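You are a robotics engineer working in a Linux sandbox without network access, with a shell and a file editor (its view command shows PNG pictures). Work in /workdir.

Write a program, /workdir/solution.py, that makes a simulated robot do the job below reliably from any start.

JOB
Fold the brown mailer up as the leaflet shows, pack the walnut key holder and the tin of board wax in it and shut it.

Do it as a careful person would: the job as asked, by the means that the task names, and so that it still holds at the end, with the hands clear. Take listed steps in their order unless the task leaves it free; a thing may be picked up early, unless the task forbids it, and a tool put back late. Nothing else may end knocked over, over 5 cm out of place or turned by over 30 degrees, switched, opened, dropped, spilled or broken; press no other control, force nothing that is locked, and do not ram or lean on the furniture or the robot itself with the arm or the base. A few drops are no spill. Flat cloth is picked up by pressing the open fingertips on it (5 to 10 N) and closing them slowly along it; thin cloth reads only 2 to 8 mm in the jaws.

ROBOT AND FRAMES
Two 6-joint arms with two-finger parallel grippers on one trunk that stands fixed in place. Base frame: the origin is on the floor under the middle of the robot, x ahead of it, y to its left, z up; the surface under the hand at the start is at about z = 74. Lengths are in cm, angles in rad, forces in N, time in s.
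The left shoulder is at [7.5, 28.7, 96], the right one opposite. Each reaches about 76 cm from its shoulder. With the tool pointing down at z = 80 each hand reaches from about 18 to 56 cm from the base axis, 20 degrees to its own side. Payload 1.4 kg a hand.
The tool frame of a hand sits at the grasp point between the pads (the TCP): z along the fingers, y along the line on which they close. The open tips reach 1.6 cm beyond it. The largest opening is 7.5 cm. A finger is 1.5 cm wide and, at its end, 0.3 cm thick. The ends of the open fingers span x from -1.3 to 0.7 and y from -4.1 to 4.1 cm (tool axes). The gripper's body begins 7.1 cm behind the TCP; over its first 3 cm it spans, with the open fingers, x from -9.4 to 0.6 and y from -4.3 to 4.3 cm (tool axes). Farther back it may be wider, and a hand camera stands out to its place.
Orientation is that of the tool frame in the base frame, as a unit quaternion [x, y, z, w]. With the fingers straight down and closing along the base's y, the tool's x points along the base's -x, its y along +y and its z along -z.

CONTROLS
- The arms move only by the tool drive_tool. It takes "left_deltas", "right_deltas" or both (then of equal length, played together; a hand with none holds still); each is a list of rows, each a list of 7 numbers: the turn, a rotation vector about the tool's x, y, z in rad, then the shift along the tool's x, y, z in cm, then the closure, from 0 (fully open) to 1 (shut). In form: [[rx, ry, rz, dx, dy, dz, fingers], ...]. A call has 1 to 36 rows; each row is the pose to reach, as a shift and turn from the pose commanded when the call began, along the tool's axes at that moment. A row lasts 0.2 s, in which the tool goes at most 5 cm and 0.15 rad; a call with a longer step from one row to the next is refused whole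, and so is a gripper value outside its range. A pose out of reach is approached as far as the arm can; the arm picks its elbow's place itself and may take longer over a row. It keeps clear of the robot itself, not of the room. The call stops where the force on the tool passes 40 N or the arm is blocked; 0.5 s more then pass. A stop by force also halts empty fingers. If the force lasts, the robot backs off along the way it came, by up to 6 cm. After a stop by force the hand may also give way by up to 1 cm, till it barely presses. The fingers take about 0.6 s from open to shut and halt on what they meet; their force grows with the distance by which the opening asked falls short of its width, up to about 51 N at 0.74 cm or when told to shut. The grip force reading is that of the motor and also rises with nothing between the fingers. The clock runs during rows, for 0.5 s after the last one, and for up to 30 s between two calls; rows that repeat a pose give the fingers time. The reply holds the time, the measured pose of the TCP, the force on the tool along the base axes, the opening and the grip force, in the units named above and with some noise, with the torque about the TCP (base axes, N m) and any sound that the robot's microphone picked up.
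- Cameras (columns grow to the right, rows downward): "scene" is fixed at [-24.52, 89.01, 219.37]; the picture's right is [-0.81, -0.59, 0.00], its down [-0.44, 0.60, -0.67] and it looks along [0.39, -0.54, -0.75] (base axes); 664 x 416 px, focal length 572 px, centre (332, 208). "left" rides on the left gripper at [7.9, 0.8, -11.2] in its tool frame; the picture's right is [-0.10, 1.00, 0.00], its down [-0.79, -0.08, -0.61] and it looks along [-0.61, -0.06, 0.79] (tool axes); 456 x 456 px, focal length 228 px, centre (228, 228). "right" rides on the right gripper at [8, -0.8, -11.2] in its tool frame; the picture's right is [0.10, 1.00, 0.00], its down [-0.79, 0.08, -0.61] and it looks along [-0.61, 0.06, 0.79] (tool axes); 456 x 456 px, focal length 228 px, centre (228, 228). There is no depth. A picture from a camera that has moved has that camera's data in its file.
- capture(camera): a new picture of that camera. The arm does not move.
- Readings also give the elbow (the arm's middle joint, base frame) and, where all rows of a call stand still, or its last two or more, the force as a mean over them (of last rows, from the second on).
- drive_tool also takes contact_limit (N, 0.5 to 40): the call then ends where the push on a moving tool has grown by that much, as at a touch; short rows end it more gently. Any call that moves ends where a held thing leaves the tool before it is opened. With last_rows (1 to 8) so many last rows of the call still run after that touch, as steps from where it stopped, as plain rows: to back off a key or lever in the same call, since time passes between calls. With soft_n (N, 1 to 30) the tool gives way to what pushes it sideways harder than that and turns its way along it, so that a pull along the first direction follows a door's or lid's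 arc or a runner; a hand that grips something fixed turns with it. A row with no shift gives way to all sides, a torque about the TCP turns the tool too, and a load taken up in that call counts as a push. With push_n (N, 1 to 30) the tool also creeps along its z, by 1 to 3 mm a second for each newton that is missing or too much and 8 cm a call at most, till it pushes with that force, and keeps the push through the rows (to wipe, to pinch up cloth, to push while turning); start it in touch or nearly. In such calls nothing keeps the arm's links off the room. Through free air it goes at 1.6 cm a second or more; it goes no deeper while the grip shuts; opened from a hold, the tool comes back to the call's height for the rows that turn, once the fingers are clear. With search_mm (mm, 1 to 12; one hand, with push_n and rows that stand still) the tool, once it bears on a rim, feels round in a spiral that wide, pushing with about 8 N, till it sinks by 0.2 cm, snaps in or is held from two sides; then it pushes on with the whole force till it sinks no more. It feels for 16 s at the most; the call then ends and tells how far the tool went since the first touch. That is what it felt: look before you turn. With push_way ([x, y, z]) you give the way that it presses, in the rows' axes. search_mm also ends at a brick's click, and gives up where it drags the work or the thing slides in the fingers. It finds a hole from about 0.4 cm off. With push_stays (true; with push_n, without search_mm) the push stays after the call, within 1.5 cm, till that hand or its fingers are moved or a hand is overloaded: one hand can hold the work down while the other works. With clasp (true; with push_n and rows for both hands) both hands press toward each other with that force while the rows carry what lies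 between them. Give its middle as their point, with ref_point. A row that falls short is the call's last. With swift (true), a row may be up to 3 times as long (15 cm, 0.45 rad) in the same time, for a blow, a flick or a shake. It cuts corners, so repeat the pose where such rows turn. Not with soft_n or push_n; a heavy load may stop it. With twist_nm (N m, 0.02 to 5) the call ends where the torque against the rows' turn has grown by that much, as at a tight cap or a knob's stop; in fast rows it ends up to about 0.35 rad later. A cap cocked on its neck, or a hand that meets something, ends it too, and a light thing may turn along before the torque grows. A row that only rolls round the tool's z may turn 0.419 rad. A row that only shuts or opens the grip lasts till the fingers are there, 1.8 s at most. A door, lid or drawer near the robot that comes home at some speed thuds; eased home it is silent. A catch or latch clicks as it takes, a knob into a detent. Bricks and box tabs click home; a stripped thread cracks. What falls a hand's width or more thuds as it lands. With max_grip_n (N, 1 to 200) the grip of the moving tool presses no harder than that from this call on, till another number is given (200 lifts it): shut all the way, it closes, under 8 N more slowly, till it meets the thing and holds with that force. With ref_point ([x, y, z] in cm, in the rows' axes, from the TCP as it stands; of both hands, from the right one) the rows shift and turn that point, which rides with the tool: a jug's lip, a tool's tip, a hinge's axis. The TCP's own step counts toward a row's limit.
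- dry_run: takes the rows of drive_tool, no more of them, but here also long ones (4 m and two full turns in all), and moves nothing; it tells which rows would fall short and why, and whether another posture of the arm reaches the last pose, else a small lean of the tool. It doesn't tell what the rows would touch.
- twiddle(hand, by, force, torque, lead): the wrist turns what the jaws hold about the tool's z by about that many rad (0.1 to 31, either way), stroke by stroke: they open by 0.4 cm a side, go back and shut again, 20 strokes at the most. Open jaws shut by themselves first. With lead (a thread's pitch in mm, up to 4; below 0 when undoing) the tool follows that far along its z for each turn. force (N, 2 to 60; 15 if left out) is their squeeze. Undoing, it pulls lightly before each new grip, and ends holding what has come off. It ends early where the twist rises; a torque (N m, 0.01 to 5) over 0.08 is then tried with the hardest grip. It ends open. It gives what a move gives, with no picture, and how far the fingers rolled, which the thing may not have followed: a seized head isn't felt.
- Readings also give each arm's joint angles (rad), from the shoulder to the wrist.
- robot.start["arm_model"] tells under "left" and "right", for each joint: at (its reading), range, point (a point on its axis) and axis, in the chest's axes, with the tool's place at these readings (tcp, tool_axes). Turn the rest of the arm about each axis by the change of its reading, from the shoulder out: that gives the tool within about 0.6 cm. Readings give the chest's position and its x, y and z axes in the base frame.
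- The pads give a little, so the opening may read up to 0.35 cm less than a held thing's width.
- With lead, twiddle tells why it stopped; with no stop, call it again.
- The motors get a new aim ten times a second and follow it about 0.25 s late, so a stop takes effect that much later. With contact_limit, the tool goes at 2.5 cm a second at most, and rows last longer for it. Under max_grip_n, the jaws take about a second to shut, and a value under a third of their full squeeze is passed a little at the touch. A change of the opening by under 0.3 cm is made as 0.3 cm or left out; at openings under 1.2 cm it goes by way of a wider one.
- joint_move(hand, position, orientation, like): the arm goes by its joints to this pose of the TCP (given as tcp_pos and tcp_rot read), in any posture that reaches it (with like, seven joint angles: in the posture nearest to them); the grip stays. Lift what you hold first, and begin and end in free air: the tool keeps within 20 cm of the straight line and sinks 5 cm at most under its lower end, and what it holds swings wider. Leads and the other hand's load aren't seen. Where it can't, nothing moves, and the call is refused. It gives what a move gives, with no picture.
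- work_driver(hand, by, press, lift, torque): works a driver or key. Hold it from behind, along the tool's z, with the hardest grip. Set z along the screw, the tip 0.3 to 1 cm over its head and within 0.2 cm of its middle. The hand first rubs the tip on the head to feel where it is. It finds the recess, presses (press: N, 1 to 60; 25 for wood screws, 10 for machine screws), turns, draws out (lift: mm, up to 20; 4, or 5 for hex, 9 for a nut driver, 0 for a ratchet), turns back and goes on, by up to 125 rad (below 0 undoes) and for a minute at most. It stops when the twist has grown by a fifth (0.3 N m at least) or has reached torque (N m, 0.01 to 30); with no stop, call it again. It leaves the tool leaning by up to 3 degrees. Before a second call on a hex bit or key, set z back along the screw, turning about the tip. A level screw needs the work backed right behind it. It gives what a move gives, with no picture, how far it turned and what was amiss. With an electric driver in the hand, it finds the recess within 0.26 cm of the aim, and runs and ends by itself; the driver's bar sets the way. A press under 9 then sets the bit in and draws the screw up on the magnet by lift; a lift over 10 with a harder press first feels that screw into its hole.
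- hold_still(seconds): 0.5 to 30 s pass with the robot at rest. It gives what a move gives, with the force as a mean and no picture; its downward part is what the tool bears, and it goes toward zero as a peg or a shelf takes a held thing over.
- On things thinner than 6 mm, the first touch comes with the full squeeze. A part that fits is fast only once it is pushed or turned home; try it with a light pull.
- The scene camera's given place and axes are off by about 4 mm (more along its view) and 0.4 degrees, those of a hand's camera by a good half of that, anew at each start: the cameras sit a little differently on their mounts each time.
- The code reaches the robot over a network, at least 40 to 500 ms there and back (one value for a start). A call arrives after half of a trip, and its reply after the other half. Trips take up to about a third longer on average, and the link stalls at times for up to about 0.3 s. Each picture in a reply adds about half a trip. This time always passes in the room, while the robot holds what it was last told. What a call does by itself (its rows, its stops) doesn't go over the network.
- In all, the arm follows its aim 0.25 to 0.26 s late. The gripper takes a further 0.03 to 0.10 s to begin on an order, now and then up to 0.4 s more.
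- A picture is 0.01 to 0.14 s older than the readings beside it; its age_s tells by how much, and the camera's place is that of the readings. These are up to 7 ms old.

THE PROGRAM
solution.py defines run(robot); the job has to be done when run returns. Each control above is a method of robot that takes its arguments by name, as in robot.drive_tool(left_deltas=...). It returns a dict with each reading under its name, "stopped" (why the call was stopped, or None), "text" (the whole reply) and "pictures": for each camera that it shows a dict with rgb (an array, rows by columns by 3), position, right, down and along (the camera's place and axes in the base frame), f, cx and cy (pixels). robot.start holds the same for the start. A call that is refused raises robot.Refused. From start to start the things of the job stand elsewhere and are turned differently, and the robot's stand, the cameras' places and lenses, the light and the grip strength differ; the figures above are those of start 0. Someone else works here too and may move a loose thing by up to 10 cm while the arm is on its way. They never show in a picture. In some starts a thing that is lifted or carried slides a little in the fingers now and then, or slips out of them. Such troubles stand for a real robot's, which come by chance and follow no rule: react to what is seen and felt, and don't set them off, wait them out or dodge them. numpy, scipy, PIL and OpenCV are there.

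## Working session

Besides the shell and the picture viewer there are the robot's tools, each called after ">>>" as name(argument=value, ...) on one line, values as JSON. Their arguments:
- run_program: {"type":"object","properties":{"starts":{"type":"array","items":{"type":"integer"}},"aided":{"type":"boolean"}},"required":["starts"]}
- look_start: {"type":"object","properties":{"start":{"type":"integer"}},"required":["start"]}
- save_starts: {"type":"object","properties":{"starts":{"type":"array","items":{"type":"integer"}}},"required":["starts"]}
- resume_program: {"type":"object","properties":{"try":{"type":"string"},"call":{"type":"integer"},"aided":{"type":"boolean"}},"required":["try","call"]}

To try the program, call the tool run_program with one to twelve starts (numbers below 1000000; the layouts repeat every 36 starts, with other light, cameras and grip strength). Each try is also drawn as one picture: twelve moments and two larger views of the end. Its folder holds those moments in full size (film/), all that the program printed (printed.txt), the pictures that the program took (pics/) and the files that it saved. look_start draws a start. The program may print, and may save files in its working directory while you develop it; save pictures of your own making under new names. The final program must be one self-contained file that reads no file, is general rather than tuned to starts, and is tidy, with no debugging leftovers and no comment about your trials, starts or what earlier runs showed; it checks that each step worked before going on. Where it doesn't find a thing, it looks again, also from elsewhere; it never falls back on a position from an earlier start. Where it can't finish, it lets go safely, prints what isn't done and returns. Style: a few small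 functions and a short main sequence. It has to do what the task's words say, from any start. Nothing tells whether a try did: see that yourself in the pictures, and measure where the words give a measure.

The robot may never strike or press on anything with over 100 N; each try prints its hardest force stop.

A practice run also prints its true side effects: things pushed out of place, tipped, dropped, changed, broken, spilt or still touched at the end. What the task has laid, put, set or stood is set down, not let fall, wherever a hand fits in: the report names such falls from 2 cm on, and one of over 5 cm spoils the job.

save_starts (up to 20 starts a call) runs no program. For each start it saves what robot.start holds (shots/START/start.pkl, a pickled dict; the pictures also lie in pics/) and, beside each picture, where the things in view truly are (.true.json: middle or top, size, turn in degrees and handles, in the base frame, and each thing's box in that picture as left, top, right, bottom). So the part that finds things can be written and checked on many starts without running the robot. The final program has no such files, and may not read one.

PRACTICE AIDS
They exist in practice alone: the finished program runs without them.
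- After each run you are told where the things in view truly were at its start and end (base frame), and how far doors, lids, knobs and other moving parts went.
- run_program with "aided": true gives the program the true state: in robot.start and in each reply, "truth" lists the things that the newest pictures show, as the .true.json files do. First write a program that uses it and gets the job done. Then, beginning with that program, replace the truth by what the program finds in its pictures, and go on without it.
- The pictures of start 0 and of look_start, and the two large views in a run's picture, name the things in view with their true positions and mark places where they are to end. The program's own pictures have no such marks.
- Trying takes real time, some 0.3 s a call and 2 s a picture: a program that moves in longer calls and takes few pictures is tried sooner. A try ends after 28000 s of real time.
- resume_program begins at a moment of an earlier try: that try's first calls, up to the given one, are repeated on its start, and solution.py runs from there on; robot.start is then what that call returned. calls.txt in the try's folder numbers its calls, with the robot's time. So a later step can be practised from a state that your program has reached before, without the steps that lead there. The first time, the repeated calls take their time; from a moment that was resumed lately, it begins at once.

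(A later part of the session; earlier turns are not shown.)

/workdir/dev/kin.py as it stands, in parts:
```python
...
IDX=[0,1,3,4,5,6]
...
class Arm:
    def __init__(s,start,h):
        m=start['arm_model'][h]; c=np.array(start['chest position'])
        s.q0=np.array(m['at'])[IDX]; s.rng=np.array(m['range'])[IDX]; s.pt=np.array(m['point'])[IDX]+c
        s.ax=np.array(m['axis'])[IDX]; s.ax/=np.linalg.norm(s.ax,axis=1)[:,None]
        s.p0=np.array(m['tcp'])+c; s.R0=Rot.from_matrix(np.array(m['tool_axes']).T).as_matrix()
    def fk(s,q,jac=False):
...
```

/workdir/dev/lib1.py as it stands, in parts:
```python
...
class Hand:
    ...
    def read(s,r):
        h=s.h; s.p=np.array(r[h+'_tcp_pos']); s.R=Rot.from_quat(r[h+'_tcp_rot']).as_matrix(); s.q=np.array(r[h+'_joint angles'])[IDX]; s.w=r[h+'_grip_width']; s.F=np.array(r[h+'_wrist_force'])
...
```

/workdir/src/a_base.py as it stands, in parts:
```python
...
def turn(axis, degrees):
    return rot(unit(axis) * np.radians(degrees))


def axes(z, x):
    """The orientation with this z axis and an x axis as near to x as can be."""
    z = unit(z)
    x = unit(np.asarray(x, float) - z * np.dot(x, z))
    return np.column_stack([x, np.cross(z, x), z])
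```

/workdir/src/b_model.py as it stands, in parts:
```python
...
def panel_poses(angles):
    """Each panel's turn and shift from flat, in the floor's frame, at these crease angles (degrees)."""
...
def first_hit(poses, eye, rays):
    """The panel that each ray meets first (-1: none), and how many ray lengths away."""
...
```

View /workdir/view/a.png

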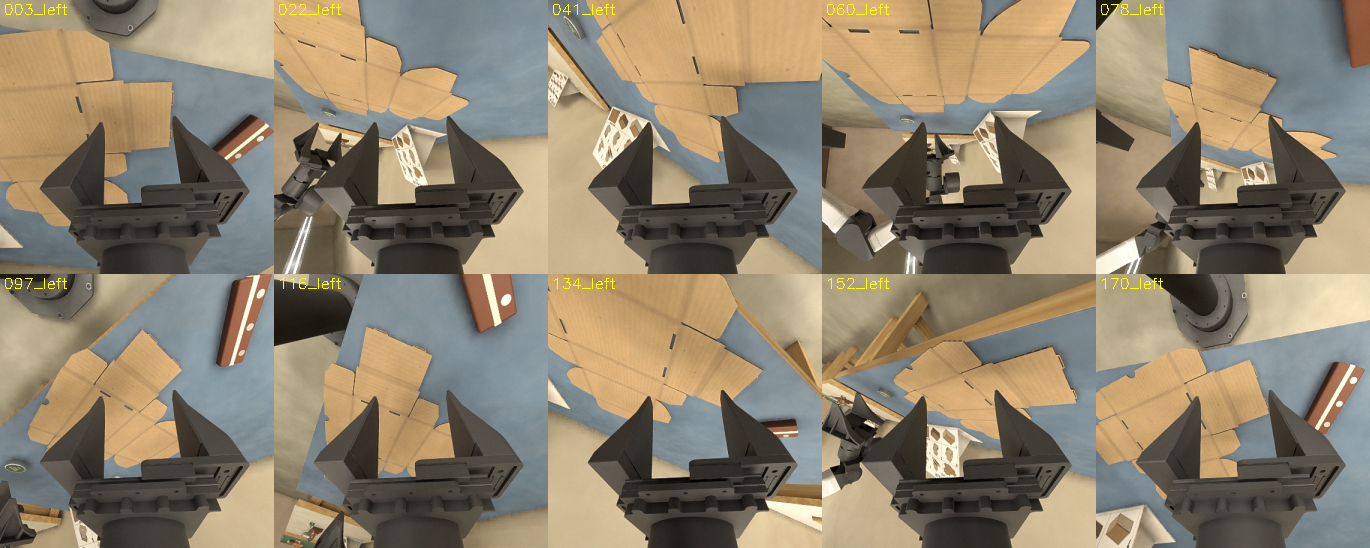

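```bash
cd /workdir; cat > src/c_vision.py <<'EOF'
class View:
    """A picture, with its camera's pose and the point about which that pose is unsure."""

    def __init__(self, picture, pivot=None):
        self.rgb = cv2.GaussianBlur(picture['rgb'].astype(np.float32), (0, 0), 0.7)
        self.eye = vec(*picture['position'])
        self.axes = Rotation.from_matrix(np.column_stack([picture[k] for k in ('right', 'down', 'along')])).as_matrix()
        self.focal, self.centre = picture['f'], vec(picture['cx'], picture['cy']) - 0.5
        self.pivot = self.eye.copy() if pivot is None else pivot.copy()
        self.moved = np.zeros(6)
        red, green, blue = np.moveaxis(self.rgb, 2, 0)
        chroma = (red - blue) / (red + blue + 8)
        tan = (chroma > 0.16) & (green > 0.7 * red)
        card = np.median(chroma[tan]) if tan.sum() > 500 else 0.28
        table = np.median(chroma[chroma < -0.06]) if (chroma < -0.06).sum() > 500 else card - 0.5
        self.tan = (chroma - table) / (card - table)
        self.light = np.log(red + green + blue + 12)

    def shift(self, step):
        """Move the camera by step[:3] and turn it about the pivot by step[3:]."""
        spin = rot(step[3:])
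        self.eye = self.pivot + step[:3] + spin @ (self.eye - self.pivot)
        self.pivot, self.axes, self.moved = self.pivot + step[:3], spin @ self.axes, self.moved + step

    def project(self, points):
        local = (points - self.eye) @ self.axes
        return self.centre + self.focal * local[..., :2] / np.maximum(local[..., 2:], 0.5), local[..., 2]

    def rays(self, pixels):
        return np.concatenate([(pixels - self.centre) / self.focal, np.ones_like(pixels[..., :1])], -1) @ self.axes.T

    @staticmethod
    def sample(image, pixels):
        return cv2.remap(image, pixels.astype(np.float32), None, cv2.INTER_LINEAR, borderValue=(np.nan,) * 3)


def carriers():
    """For each panel, which creases carry it."""
    table = np.eye(len(NAMES), dtype=bool)
    for i, name in enumerate(NAMES[1:], 1):
        table[i] |= table[NAMES.index(PANELS[name][0])]
    return table[:, 1:]


CARRIERS = carriers()


class Mailer:
    """Where the mailer's floor is and how far each crease is bent."""

    def __init__(self, x, y, yaw):
        self.place, self.axes, self.angles = vec(x, y, TABLE + CARD / 2), turn(UP, yaw), np.zeros(len(NAMES))

    def at(self, *point):
        return self.place + self.axes @ vec(*point)

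    def way(self, *direction):
        return self.axes @ vec(*direction)

    def poses(self):
        turns, shifts = panel_poses(self.angles)
        return self.axes @ turns, self.place + shifts @ self.axes.T

    def shift(self, step):
        self.place, self.axes = self.place + step[:3], rot(step[3:6]) @ self.axes
        self.angles = self.angles + np.degrees(np.r_[0, step[6:]])

    def edges(self, view):
        """The outline points that the view should show: place, pixel, outward pixel normal, panel, card behind."""
        turns, shifts = poses = self.poses()
        frames = turns[EDGE_PANEL]
        points = np.einsum('nij,nj->ni', frames, EDGE_POINT) + shifts[EDGE_PANEL]
        outward, face = np.einsum('nij,nj->ni', frames, EDGE_NORMAL), frames[:, :, 2]
        sight = points - view.eye
        across = np.cross(sight, np.cross(face, outward))
        across *= np.sign(np.sum(across * outward, 1))[:, None] / np.linalg.norm(across, axis=1)[:, None]
        rim = points + CARD / 2 * face * np.sign(np.sum(across * face, 1))[:, None]
        pixels, depth = view.project(rim)
        along = view.project(rim + 0.01 * np.cross(face, outward))[0] - pixels
        normals = along[:, ::-1] * (1, -1) / (np.linalg.norm(along, axis=1)[:, None] + 1e-12)
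        normals *= np.sign(np.sum(normals * (view.project(rim + 0.01 * across)[0] - pixels), 1))[:, None]
        seen = ~EDGE_CREASE & (depth > 3) & (pixels > 4).all(1) & (pixels < vec(*view.tan.shape[::-1]) - 5).all(1)
        keep = np.flatnonzero(seen)
        reach = first_hit(poses, view.eye, sight[keep] - 0.1 * outward[keep])[1]
        keep = keep[reach > 1 - 0.4 / depth[keep]]
        behind = first_hit(poses, view.eye, view.rays(pixels[keep] + 2 * normals[keep]))[0] >= 0
        return rim[keep], pixels[keep], normals[keep], EDGE_PANEL[keep], behind

    def slopes(self, view, points, normals, panels):
        """How fast the points' pixels move along their normals with the mailer's state and with the camera."""
        turns, shifts = self.poses()
        local = (points - view.eye) @ view.axes
        grad = np.column_stack([normals, -np.sum(normals * local[:, :2], 1) / local[:, 2]]) * view.focal / local[:, 2:] @ view.axes.T
        creases = list(PANELS.values())[1:]
        hinge = np.einsum('pij,pj->pi', turns[1:], [vec(*c[1], 0) for c in creases]) + shifts[1:]
        axis = np.einsum('pij,pj->pi', turns[1:], [np.cross(vec(*c[2], 0), UP) for c in creases])
        bend = np.einsum('npi,ni->np', np.cross(axis, points[:, None] - hinge), grad) * CARRIERS[panels]
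        return np.hstack([grad, np.cross(points - self.place, grad), bend]), -np.hstack([grad, np.cross(points - view.pivot, grad)])


def edge_scores(view, pixels, normals, behind, span):
    """How much each offset along the normals looks like the edge of a panel."""
    spots = pixels[:, None] + np.arange(-span - 3, span + 4)[:, None] * normals[:, None]
    tan, light = view.sample(view.tan, spots), view.sample(view.light, spots)
    inside, outside = tan[:, :-6], np.minimum(tan[:, 6:], tan[:, 5:-1])
    on_table = (tan[:, 2:-4] - tan[:, 4:-2]) * 2.5 * (inside > 0.7) * (outside < 0.33)
    on_card = np.abs(light[:, 2:-4] - light[:, 4:-2]) * 8 * (inside > 0.75) * (tan[:, 6:] > 0.75)
    return np.nan_to_num(np.where(behind[:, None], on_card, on_table)).clip(0)


def best_offsets(scores, spread):
    span = scores.shape[1] // 2
    peak = np.zeros_like(scores)
    peak[:, 1:-1] = np.minimum(scores, 1)[:, 1:-1] * (scores[:, 1:-1] >= np.maximum(scores[:, :-2], scores[:, 2:]))
    best = (peak * np.exp(-0.5 * (np.arange(-span, span + 1) / spread[:, None]) ** 2)).argmax(1).clip(1, 2 * span - 1)
    rows = np.arange(len(best))
    low, mid, high = (scores[rows, best + k] for k in (-1, 0, 1))
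    return best - span + 0.5 * (low - high) / np.minimum(low - 2 * mid + high, -1e-6), peak[rows, best] > 0.3


def fit(mailer, views, doubt, view_doubts, rounds=(30, 20, 12, 8, 5, 3, 2, 2)):
    """Move the mailer and the cameras, within their doubts, till its outline lies on the pictures' edges."""
    size = len(doubt)
    prior, moved = 1 / np.concatenate([doubt, *view_doubts]) ** 2, np.zeros(size)
    for limit in rounds:
        slopes, offsets, counts = [], [], []
        for k, view in enumerate(views):
            points, pixels, normals, panels, behind = mailer.edges(view)
            if not len(points):
                continue
            rows = np.zeros((len(points), len(prior)))
            rows[:, :size], rows[:, size + 6 * k:size + 6 * k + 6] = mailer.slopes(view, points, normals, panels)
            spread = np.clip(1.5 * np.sqrt(rows ** 2 @ (1 / prior)), 2, limit)
            offset, found = best_offsets(edge_scores(view, pixels, normals, behind, 2 * limit), spread)
            found &= np.abs(offset) < 2.5 * spread
            slopes.append(rows[found])
            offsets.append(offset[found])
        slopes, offsets = np.vstack(slopes + [np.zeros((0, len(prior)))]), np.concatenate(offsets + [[]])
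        state, step = np.concatenate([moved] + [view.moved for view in views]), np.zeros(len(prior))
        for scale in np.geomspace(limit, max(limit / 6, 0.6), 6):
            weight = 0.15 / scale ** 2 / (1 + ((offsets - slopes @ step) / scale) ** 2) ** 2
            curvature = (slopes.T * weight) @ slopes + np.diag(prior)
            step = np.linalg.solve(curvature, (slopes.T * weight) @ offsets - prior * state)
        mailer.shift(step[:size])
        moved += step[:size]
        for k, view in enumerate(views):
            view.shift(step[size + 6 * k:size + 6 * k + 6])
    return np.sqrt(np.diag(np.linalg.inv(curvature))), np.sum(np.abs(offsets - slopes @ step) < 1.2), len(offsets)


EOF
cat > dev/ld.py <<'EOF'
import glob,pickle,sys,time
for f in sorted(glob.glob('/workdir/src/[a-y]_*.py')): exec(compile(open(f).read(),f,'exec'))
np.set_printoptions(precision=2,suppress=True,linewidth=200)
def draw(m,view,sc=1):
    im=cv2.resize(view.rgb[:,:,::-1].clip(0,255).astype(np.uint8),None,fx=sc,fy=sc,interpolation=cv2.INTER_CUBIC)
    _,px,n,pan,beh=m.edges(view)
    for p,b in zip(px,beh): cv2.circle(im,tuple(np.int32((p+.5)*sc*16-8)),12,(0,255,0) if b else (0,0,255),-1,cv2.LINE_AA,4)
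    return im
def sheet(ims,cols,out='/workdir/view/a.png'):
    h=max(i.shape[0] for i in ims);w=max(i.shape[1] for i in ims)
    ims=[cv2.copyMakeBorder(i,0,h-i.shape[0],0,w-i.shape[1],0) for i in ims]
    while len(ims)%cols: ims.append(ims[0]*0)
    cv2.imwrite(out,np.vstack([np.hstack(ims[i:i+cols]) for i in range(0,len(ims),cols)]))
EOF
cat > dev/t1.py <<'EOF'
exec(open('/workdir/dev/ld.py').read())
L=pickle.load(open('/workdir/runs/013_start9/log.pkl','rb'))
out=[];ims=[]
for e in L:
    if e[0] in('drive_tool','start'): last=e[2]
    if e[0]=='capture':
        h=e[1]['camera']; m=Mailer(44.8,1.3,-76); p=vec(*last[h+'_tcp_pos'])
        v=View(e[2]['pictures'][h],p); t=time.time()
        sd,n,N=fit(m,[v],np.full(22,1e-4),[vec(.7,.7,.7,.06,.06,.06)])
        R=Rotation.from_quat(last[h+'_tcp_rot']).as_matrix()
        out.append((h,last,v,sd[-6:],n,N))
        if len(out)<25: print(h,p,v.moved[:3],np.degrees(v.moved[3:]),'tool',np.degrees(R.T@v.moved[3:]),sd[-6:-3],n,N,round(time.time()-t,2))
        ims.append(draw(m,v)[:330])
sheet(ims[:9],3)
pickle.dump([(h,l,v.moved,sd,n,N,v.eye,v.axes) for h,l,v,sd,n,N in out],open('/workdir/dev/t1.pkl','wb'))
EOF
python3 dev/t1.py
```

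```text
left [38.41 17.94 82.26] [ 0.06  0.34 -0.16] [-2.27  0.36 -4.84] tool [1.35 0.94 5.1 ] [0.04 0.04 0.06] 216 232 0.04
right [ 45.79 -17.04  88.22] [ 0.21 -0.47  0.42] [ 0.68  0.77 -1.17] tool [-0.74 -0.55  1.25] [0.04 0.03 0.06] 425 458 0.05
left [39.2  14.73 84.33] [ 0.25  0.09 -0.19] [ 0.32 -2.   -4.98] tool [ 1.39 -0.23  5.19] [0.04 0.04 0.05] 341 363 0.05
right [ 40.73 -15.43  82.14] [-0.22 -0.55  0.37] [ 1.    0.99 -1.19] tool [-0.87  0.09  1.62] [0.04 0.03 0.06] 430 466 0.06
left [32.47 22.49 87.63] [-0.12 -0.31  0.04] [ 0.09 -4.03 -3.73] tool [1.04 1.25 5.25] [0.05 0.05 0.09] 390 406 0.05
right [ 37.81 -19.06  84.18] [-0.55 -0.42  0.31] [ 1.22  1.04 -0.59] tool [-0.81 -0.01  1.5 ] [0.08 0.05 0.07] 488 523 0.05
left [41.27 21.89 85.93] [ 0.13  0.15 -0.13] [-1.   -3.9  -3.42] tool [ 1.72 -0.28  4.99] [0.03 0.03 0.05] 453 483 0.05
right [ 50.23 -17.57  87.31] [-0.03 -0.17  0.39] [ 1.38  0.73 -1.43] tool [0.09 1.45 1.54] [0.13 0.14 0.07] 134 154 0.03
left [53.03 23.14 86.92] [ 0.16  0.19 -0.22] [-0.4  -2.94 -4.03] tool [ 1.13 -1.03  4.77] [0.05 0.05 0.05] 398 427 0.05
right [ 44.76 -15.49  84.68] [-0.33 -0.59  0.25] [ 1.07  1.19 -1.02] tool [-0.93 -0.2   1.65] [0.04 0.03 0.05] 368 391 0.06
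left [48.64 23.18 82.3 ] [-0.36  0.28 -0.4 ] [ 0.27  0.81 -5.57] tool [0.55 1.83 5.3 ] [0.05 0.08 0.09] 132 147 0.03
right [ 45.93 -18.66  83.24] [-0.27 -0.39  0.43] [ 1.03  0.92 -0.94] tool [-0.87 -0.09  1.41] [0.03 0.03 0.05] 457 486 0.06
left [41.34 22.61 82.64] [ 0.03 -0.   -0.13] [-2.97 -3.17 -3.92] tool [1.82 0.55 5.53] [0.03 0.03 0.07] 272 285 0.05
right [ 39.16 -21.68  82.91] [-0.15 -0.36  0.47] [ 1.1   0.54 -1.47] tool [-1.01  0.08  1.62] [0.06 0.05 0.09] 318 336 0.05
left [33.44 18.1  84.42] [ 0.27  0.06 -0.29] [-1.9  -0.57 -4.75] tool [ 1.52 -0.66  4.87] [0.04 0.03 0.08] 314 337 0.05
right [ 52.69 -20.36  87.03] [ 0.24 -0.4   0.5 ] [ 0.71  0.54 -1.13] tool [-0.62  0.57  1.17] [0.07 0.05 0.08] 218 241 0.04
left [46.52 17.05 84.27] [-0.09  0.1  -0.19] [ 0.13 -3.21 -4.2 ] tool [1.21 0.43 5.13] [0.06 0.05 0.11] 294 309 0.05
right [ 32.75 -14.8   87.07] [ 0.07 -0.51  0.61] [ 0.63  0.89 -1.48] tool [-0.64  0.38  1.68] [0.06 0.07 0.09] 381 391 0.05
left [37.45 13.79 81.8 ] [-0.29  0.1  -0.28] [ 0.43 -1.63 -4.97] tool [-0.13  1.04  5.14] [0.04 0.04 0.06] 275 288 0.05
right [ 34.31 -17.87  84.59] [ 0.15 -0.28  0.49] [ 0.69 -0.06 -1.85] tool [-0.9  -0.63  1.64] [0.1  0.07 0.18] 198 210 0.06
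left [40.42 15.35 87.17] [ 0.11  0.37 -0.45] [ 1.34  1.49 -5.39] tool [1.43 0.92 5.49] [0.03 0.04 0.05] 291 314 0.05
right [ 51.33 -19.9   84.34] [-0.29 -0.31  0.35] [ 1.18  0.99 -0.97] tool [-1.04 -0.07  1.49] [0.03 0.03 0.07] 346 371 0.05
left [35.79 21.05 87.14] [ 0.01 -0.04 -0.13] [-0.83 -2.43 -4.81] tool [1.45 0.4  5.24] [0.04 0.04 0.08] 452 470 0.05
right [ 32.94 -15.17  85.61] [ 0.08 -0.36  0.61] [ 0.54  0.79 -1.14] tool [-0.49  0.49  1.32] [0.05 0.07 0.1 ] 375 387 0.05
```

View /workdir/view/a.png

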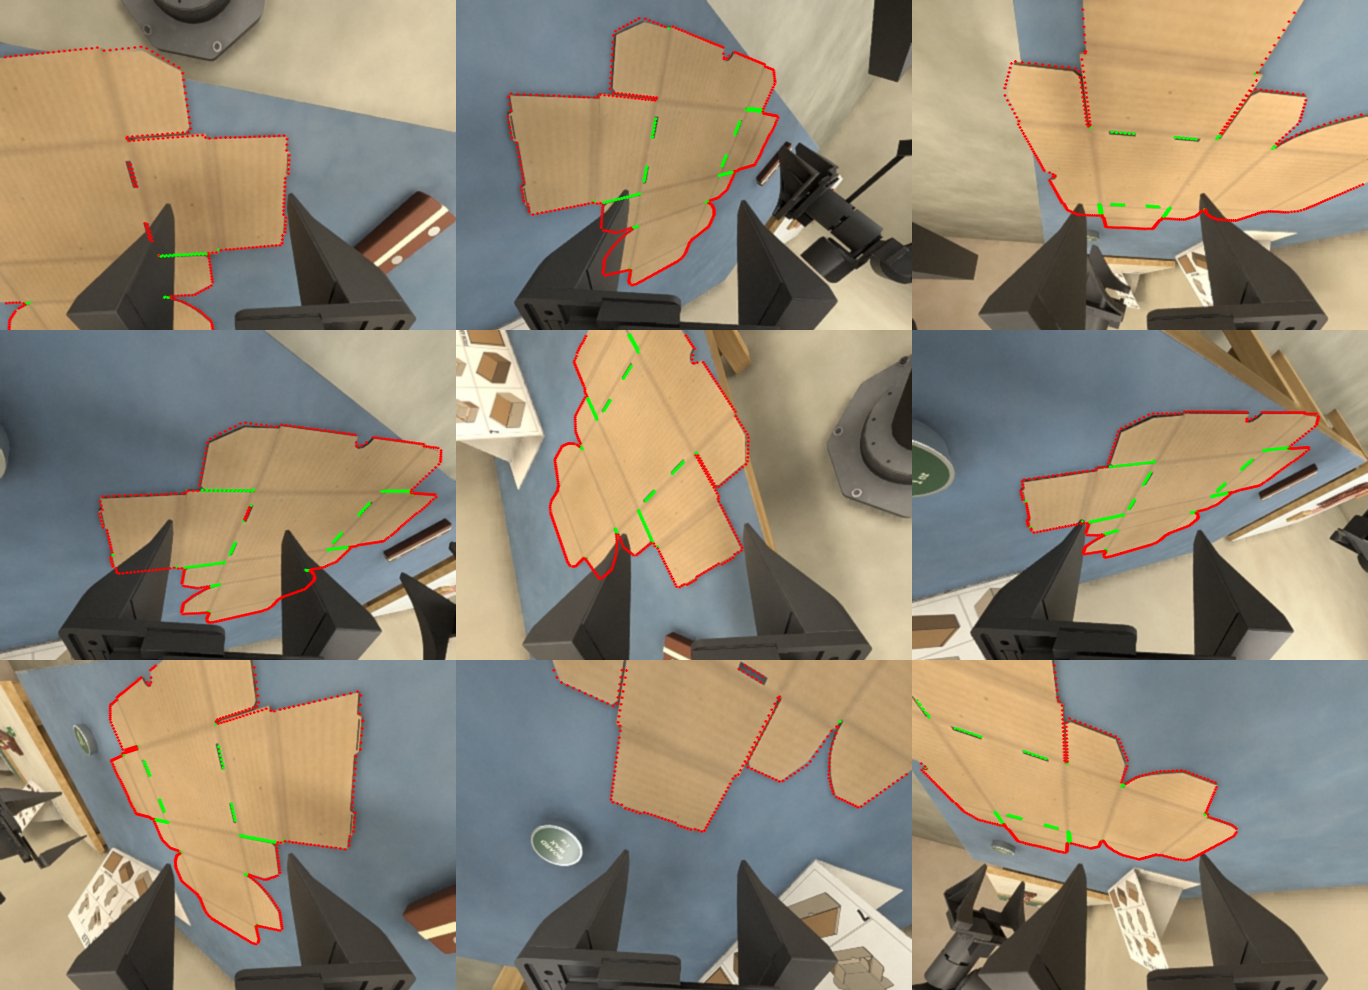

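```bash
cd /workdir; cat > dev/t2.py <<'EOF'
exec(open('/workdir/dev/ld.py').read())
exec(open('/workdir/dev/kin.py').read())
L=pickle.load(open('/workdir/runs/013_start9/log.pkl','rb')); st=L[0][2]
D=pickle.load(open('/workdir/dev/t1.pkl','rb'))
for h in('left','right'):
    arm=Arm(st,h); rows=[];ys=[];G=[]
    for hh,l,mv,sd,n,N,eye,ax in D:
        if hh!=h or n<200: continue
        q=np.array(l[h+'_joint angles'])[IDX]; p,R,J,P=arm.fk(q,True)
        # gravity torques: masses on links
        ms=[(1,(P[1]+P[2])/2,1.3),(2,(P[2]+P[3])/2,1.0),(3,(P[3]+P[4])/2,.45),(5,p+R@[-4,0,-10],1.0)]
        tau=np.zeros(6)
        for k,c,m in ms:
            for j in range(k+1): tau[j]+=J[3:,j]@np.cross(c-P[j],[0,0,-9.8*m])/100
        G.append(tau)
        Z=np.zeros((3,3))
        rows.append(dict(off=J,flex=J*tau,back=J*np.tanh(tau/.05),mount=np.block([[R,Z],[Z,R]]),box=np.array([[1,0,0,0,0,0],[0,1,0,0,0,0],[0,0,1,0,0,0],[-(p[1]-1.3),p[0]-44.8,0,0,0,1]]).T)); ys.append(mv)
    W=np.array([1,1,1,20,20,20.]); y=np.concatenate([v*W for v in ys])
    print(h,len(ys),'tau range',np.min(G,0),np.max(G,0))
    for use in (['off'],['off','box'],['off','box','mount'],['off','box','mount','flex'],['off','box','mount','back'],['off','box','mount','flex','back']):
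        A=np.vstack([np.hstack([r[k] for k in use])*W[:,None] for r in rows])
        sd=np.concatenate([dict(off=[.05]*6,box=[.05,.05,.02,.006],mount=[.25]*3+[.005]*3,flex=[.002]*3+[.02]*3,back=[.01]*6)[k] for k in use])
        x=np.linalg.solve(A.T@A/.07**2+np.diag(1/sd**2),A.T@y/.07**2); r=(y-A@x).reshape(-1,6)/W
        print(use,'res',r[:,:3].std(0),np.degrees(r[:,3:].std(0)))
        if len(use)>=4:
            i=0
            for k in use:
                n=rows[0][k].shape[1]; print('    ',k,x[i:i+n]*(57.3 if k in('off','flex','back') else np.array([1,1,1,57.3,57.3,57.3]) if k=='mount' else np.array([1,1,1,57.3]))); i+=n
EOF
python3 dev/t2.py
cat > dev/t3.py <<'EOF'
exec(open('/workdir/dev/ld.py').read())
L=pickle.load(open('/workdir/runs/013_start9/log.pkl','rb'))
D=pickle.load(open('/workdir/dev/t1.pkl','rb'))
caps=[e for e in L if e[0]=='capture']; m=Mailer(44.8,1.3,-76)
sc=32;U,V=np.meshgrid(np.arange(-1,25,1/sc),np.arange(31,-14,-1/sc))
acc=np.zeros(U.shape+(3,));W=np.zeros(U.shape)
for e,(h,l,mv,sd,n,N,eye,ax) in zip(caps,D):
    if n<200: continue
    v=View(e[2]['pictures'][h]); v.eye=eye; v.axes=ax; raw=e[2]['pictures'][h]['rgb'].astype(np.float32)
    for s in (1,-1):
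        P=m.place+np.stack([s*U,V,U*0+.15],-1)@m.axes.T
        px,d=v.project(P); im=v.sample(raw,px); tan=v.sample(v.tan,px)
        grey=cv2.dilate(cv2.erode(((tan>.3)&(tan<.72)).astype(np.uint8),np.ones((15,15))),np.ones((35,35)))
        c=(eye[2]-74.3)/np.linalg.norm(P-eye,axis=-1)
        w=np.nan_to_num((d>3)*(grey==0)*(im[...,0]>0)*(15/np.maximum(d,3))**6*c**10)
        acc+=np.nan_to_num(im)*w[...,None];W+=w
im=(acc/(W[...,None]+1e-12))[:,:,::-1].clip(0,255).astype(np.uint8).copy()
f=lambda p:np.int32(np.stack([(np.array(p)[:,0]+1)*sc,(31-np.array(p)[:,1])*sc],1)*16)
for p in [p[3] for p in PANELS.values()]+SLOTS: cv2.polylines(im,[f(p)],True,(0,0,255),1,cv2.LINE_AA,4)
cv2.imwrite('/workdir/view/a.png',np.hstack([im[:720],im[720:]]))
EOF
python3 dev/t3.py
```

```text
left 36 tau range [ 0.    4.63  3.42 -0.45 -0.12 -0.03] [ 0.   10.93  5.18  0.82  0.48  0.01]
['off'] res [0.1  0.14 0.09] [0.21 0.29 0.14]
['off', 'box'] res [0.11 0.1  0.08] [0.19 0.28 0.13]
['off', 'box', 'mount'] res [0.09 0.08 0.05] [0.16 0.28 0.14]
['off', 'box', 'mount', 'flex'] res [0.05 0.07 0.05] [0.14 0.14 0.14]
     off [-0.71 -0.04 -0.05  0.35 -1.54 -5.87]
     box [ 0.1  -0.07  0.   -0.01]
     mount [ 0.02 -0.12  0.32  0.05 -0.09  0.07]
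     flex [ 0.    0.01 -0.02  0.82 -0.04  0.58]
['off', 'box', 'mount', 'back'] res [0.07 0.08 0.05] [0.14 0.16 0.13]
     off [-0.72  0.11 -0.05  0.3  -1.59 -5.8 ]
     box [ 0.12 -0.09  0.   -0.03]
     mount [ 0.02 -0.12  0.27  0.02 -0.12  0.07]
     back [ 0.    0.   -0.    0.29  0.02  0.38]
['off', 'box', 'mount', 'flex', 'back'] res [0.04 0.07 0.06] [0.13 0.12 0.13]
     off [-0.72 -0.02 -0.06  0.4  -1.55 -5.82]
     box [ 0.1  -0.07  0.   -0.01]
     mount [ 0.02 -0.12  0.33  0.05 -0.11  0.07]
     flex [ 0.    0.01 -0.02  0.68 -0.41  0.06]
     back [ 0.   -0.   -0.    0.09  0.14  0.36]
right 32 tau range [ 0.    4.59  3.34 -0.6  -0.09 -0.03] [ 0.   11.9   5.11  0.77  0.44  0.01]
['off'] res [0.18 0.14 0.13] [0.19 0.27 0.17]
['off', 'box'] res [0.15 0.12 0.14] [0.13 0.25 0.15]
['off', 'box', 'mount'] res [0.08 0.11 0.1 ] [0.11 0.25 0.16]
['off', 'box', 'mount', 'flex'] res [0.05 0.1  0.09] [0.1  0.16 0.16]
     off [-0.75 -0.99  0.93 -0.16 -1.02  1.11]
     box [ 0.04  0.01 -0.    0.42]
     mount [ 0.07 -0.05 -0.3  -0.02 -0.06  0.02]
     flex [ 0.    0.05 -0.05  0.89  0.35  0.38]
['off', 'box', 'mount', 'back'] res [0.07 0.11 0.1 ] [0.1  0.2  0.16]
     off [-0.68 -0.32  0.66 -0.23 -0.93  1.2 ]
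     box [0.04 0.02 0.   0.4 ]
     mount [ 0.07 -0.04 -0.43 -0.07 -0.11  0.02]
     back [ 0.   -0.01  0.03  0.21  0.05  0.3 ]
['off', 'box', 'mount', 'flex', 'back'] res [0.05 0.1  0.09] [0.1  0.16 0.15]
     off [-0.75 -0.95  0.92 -0.1  -1.04  1.15]
     box [ 0.04  0.02 -0.    0.43]
     mount [ 0.05 -0.05 -0.3  -0.01 -0.12  0.02]
     flex [ 0.    0.05 -0.06  0.95 -0.01  0.07]
     back [ 0.   -0.04  0.04 -0.03  0.12  0.29]
```

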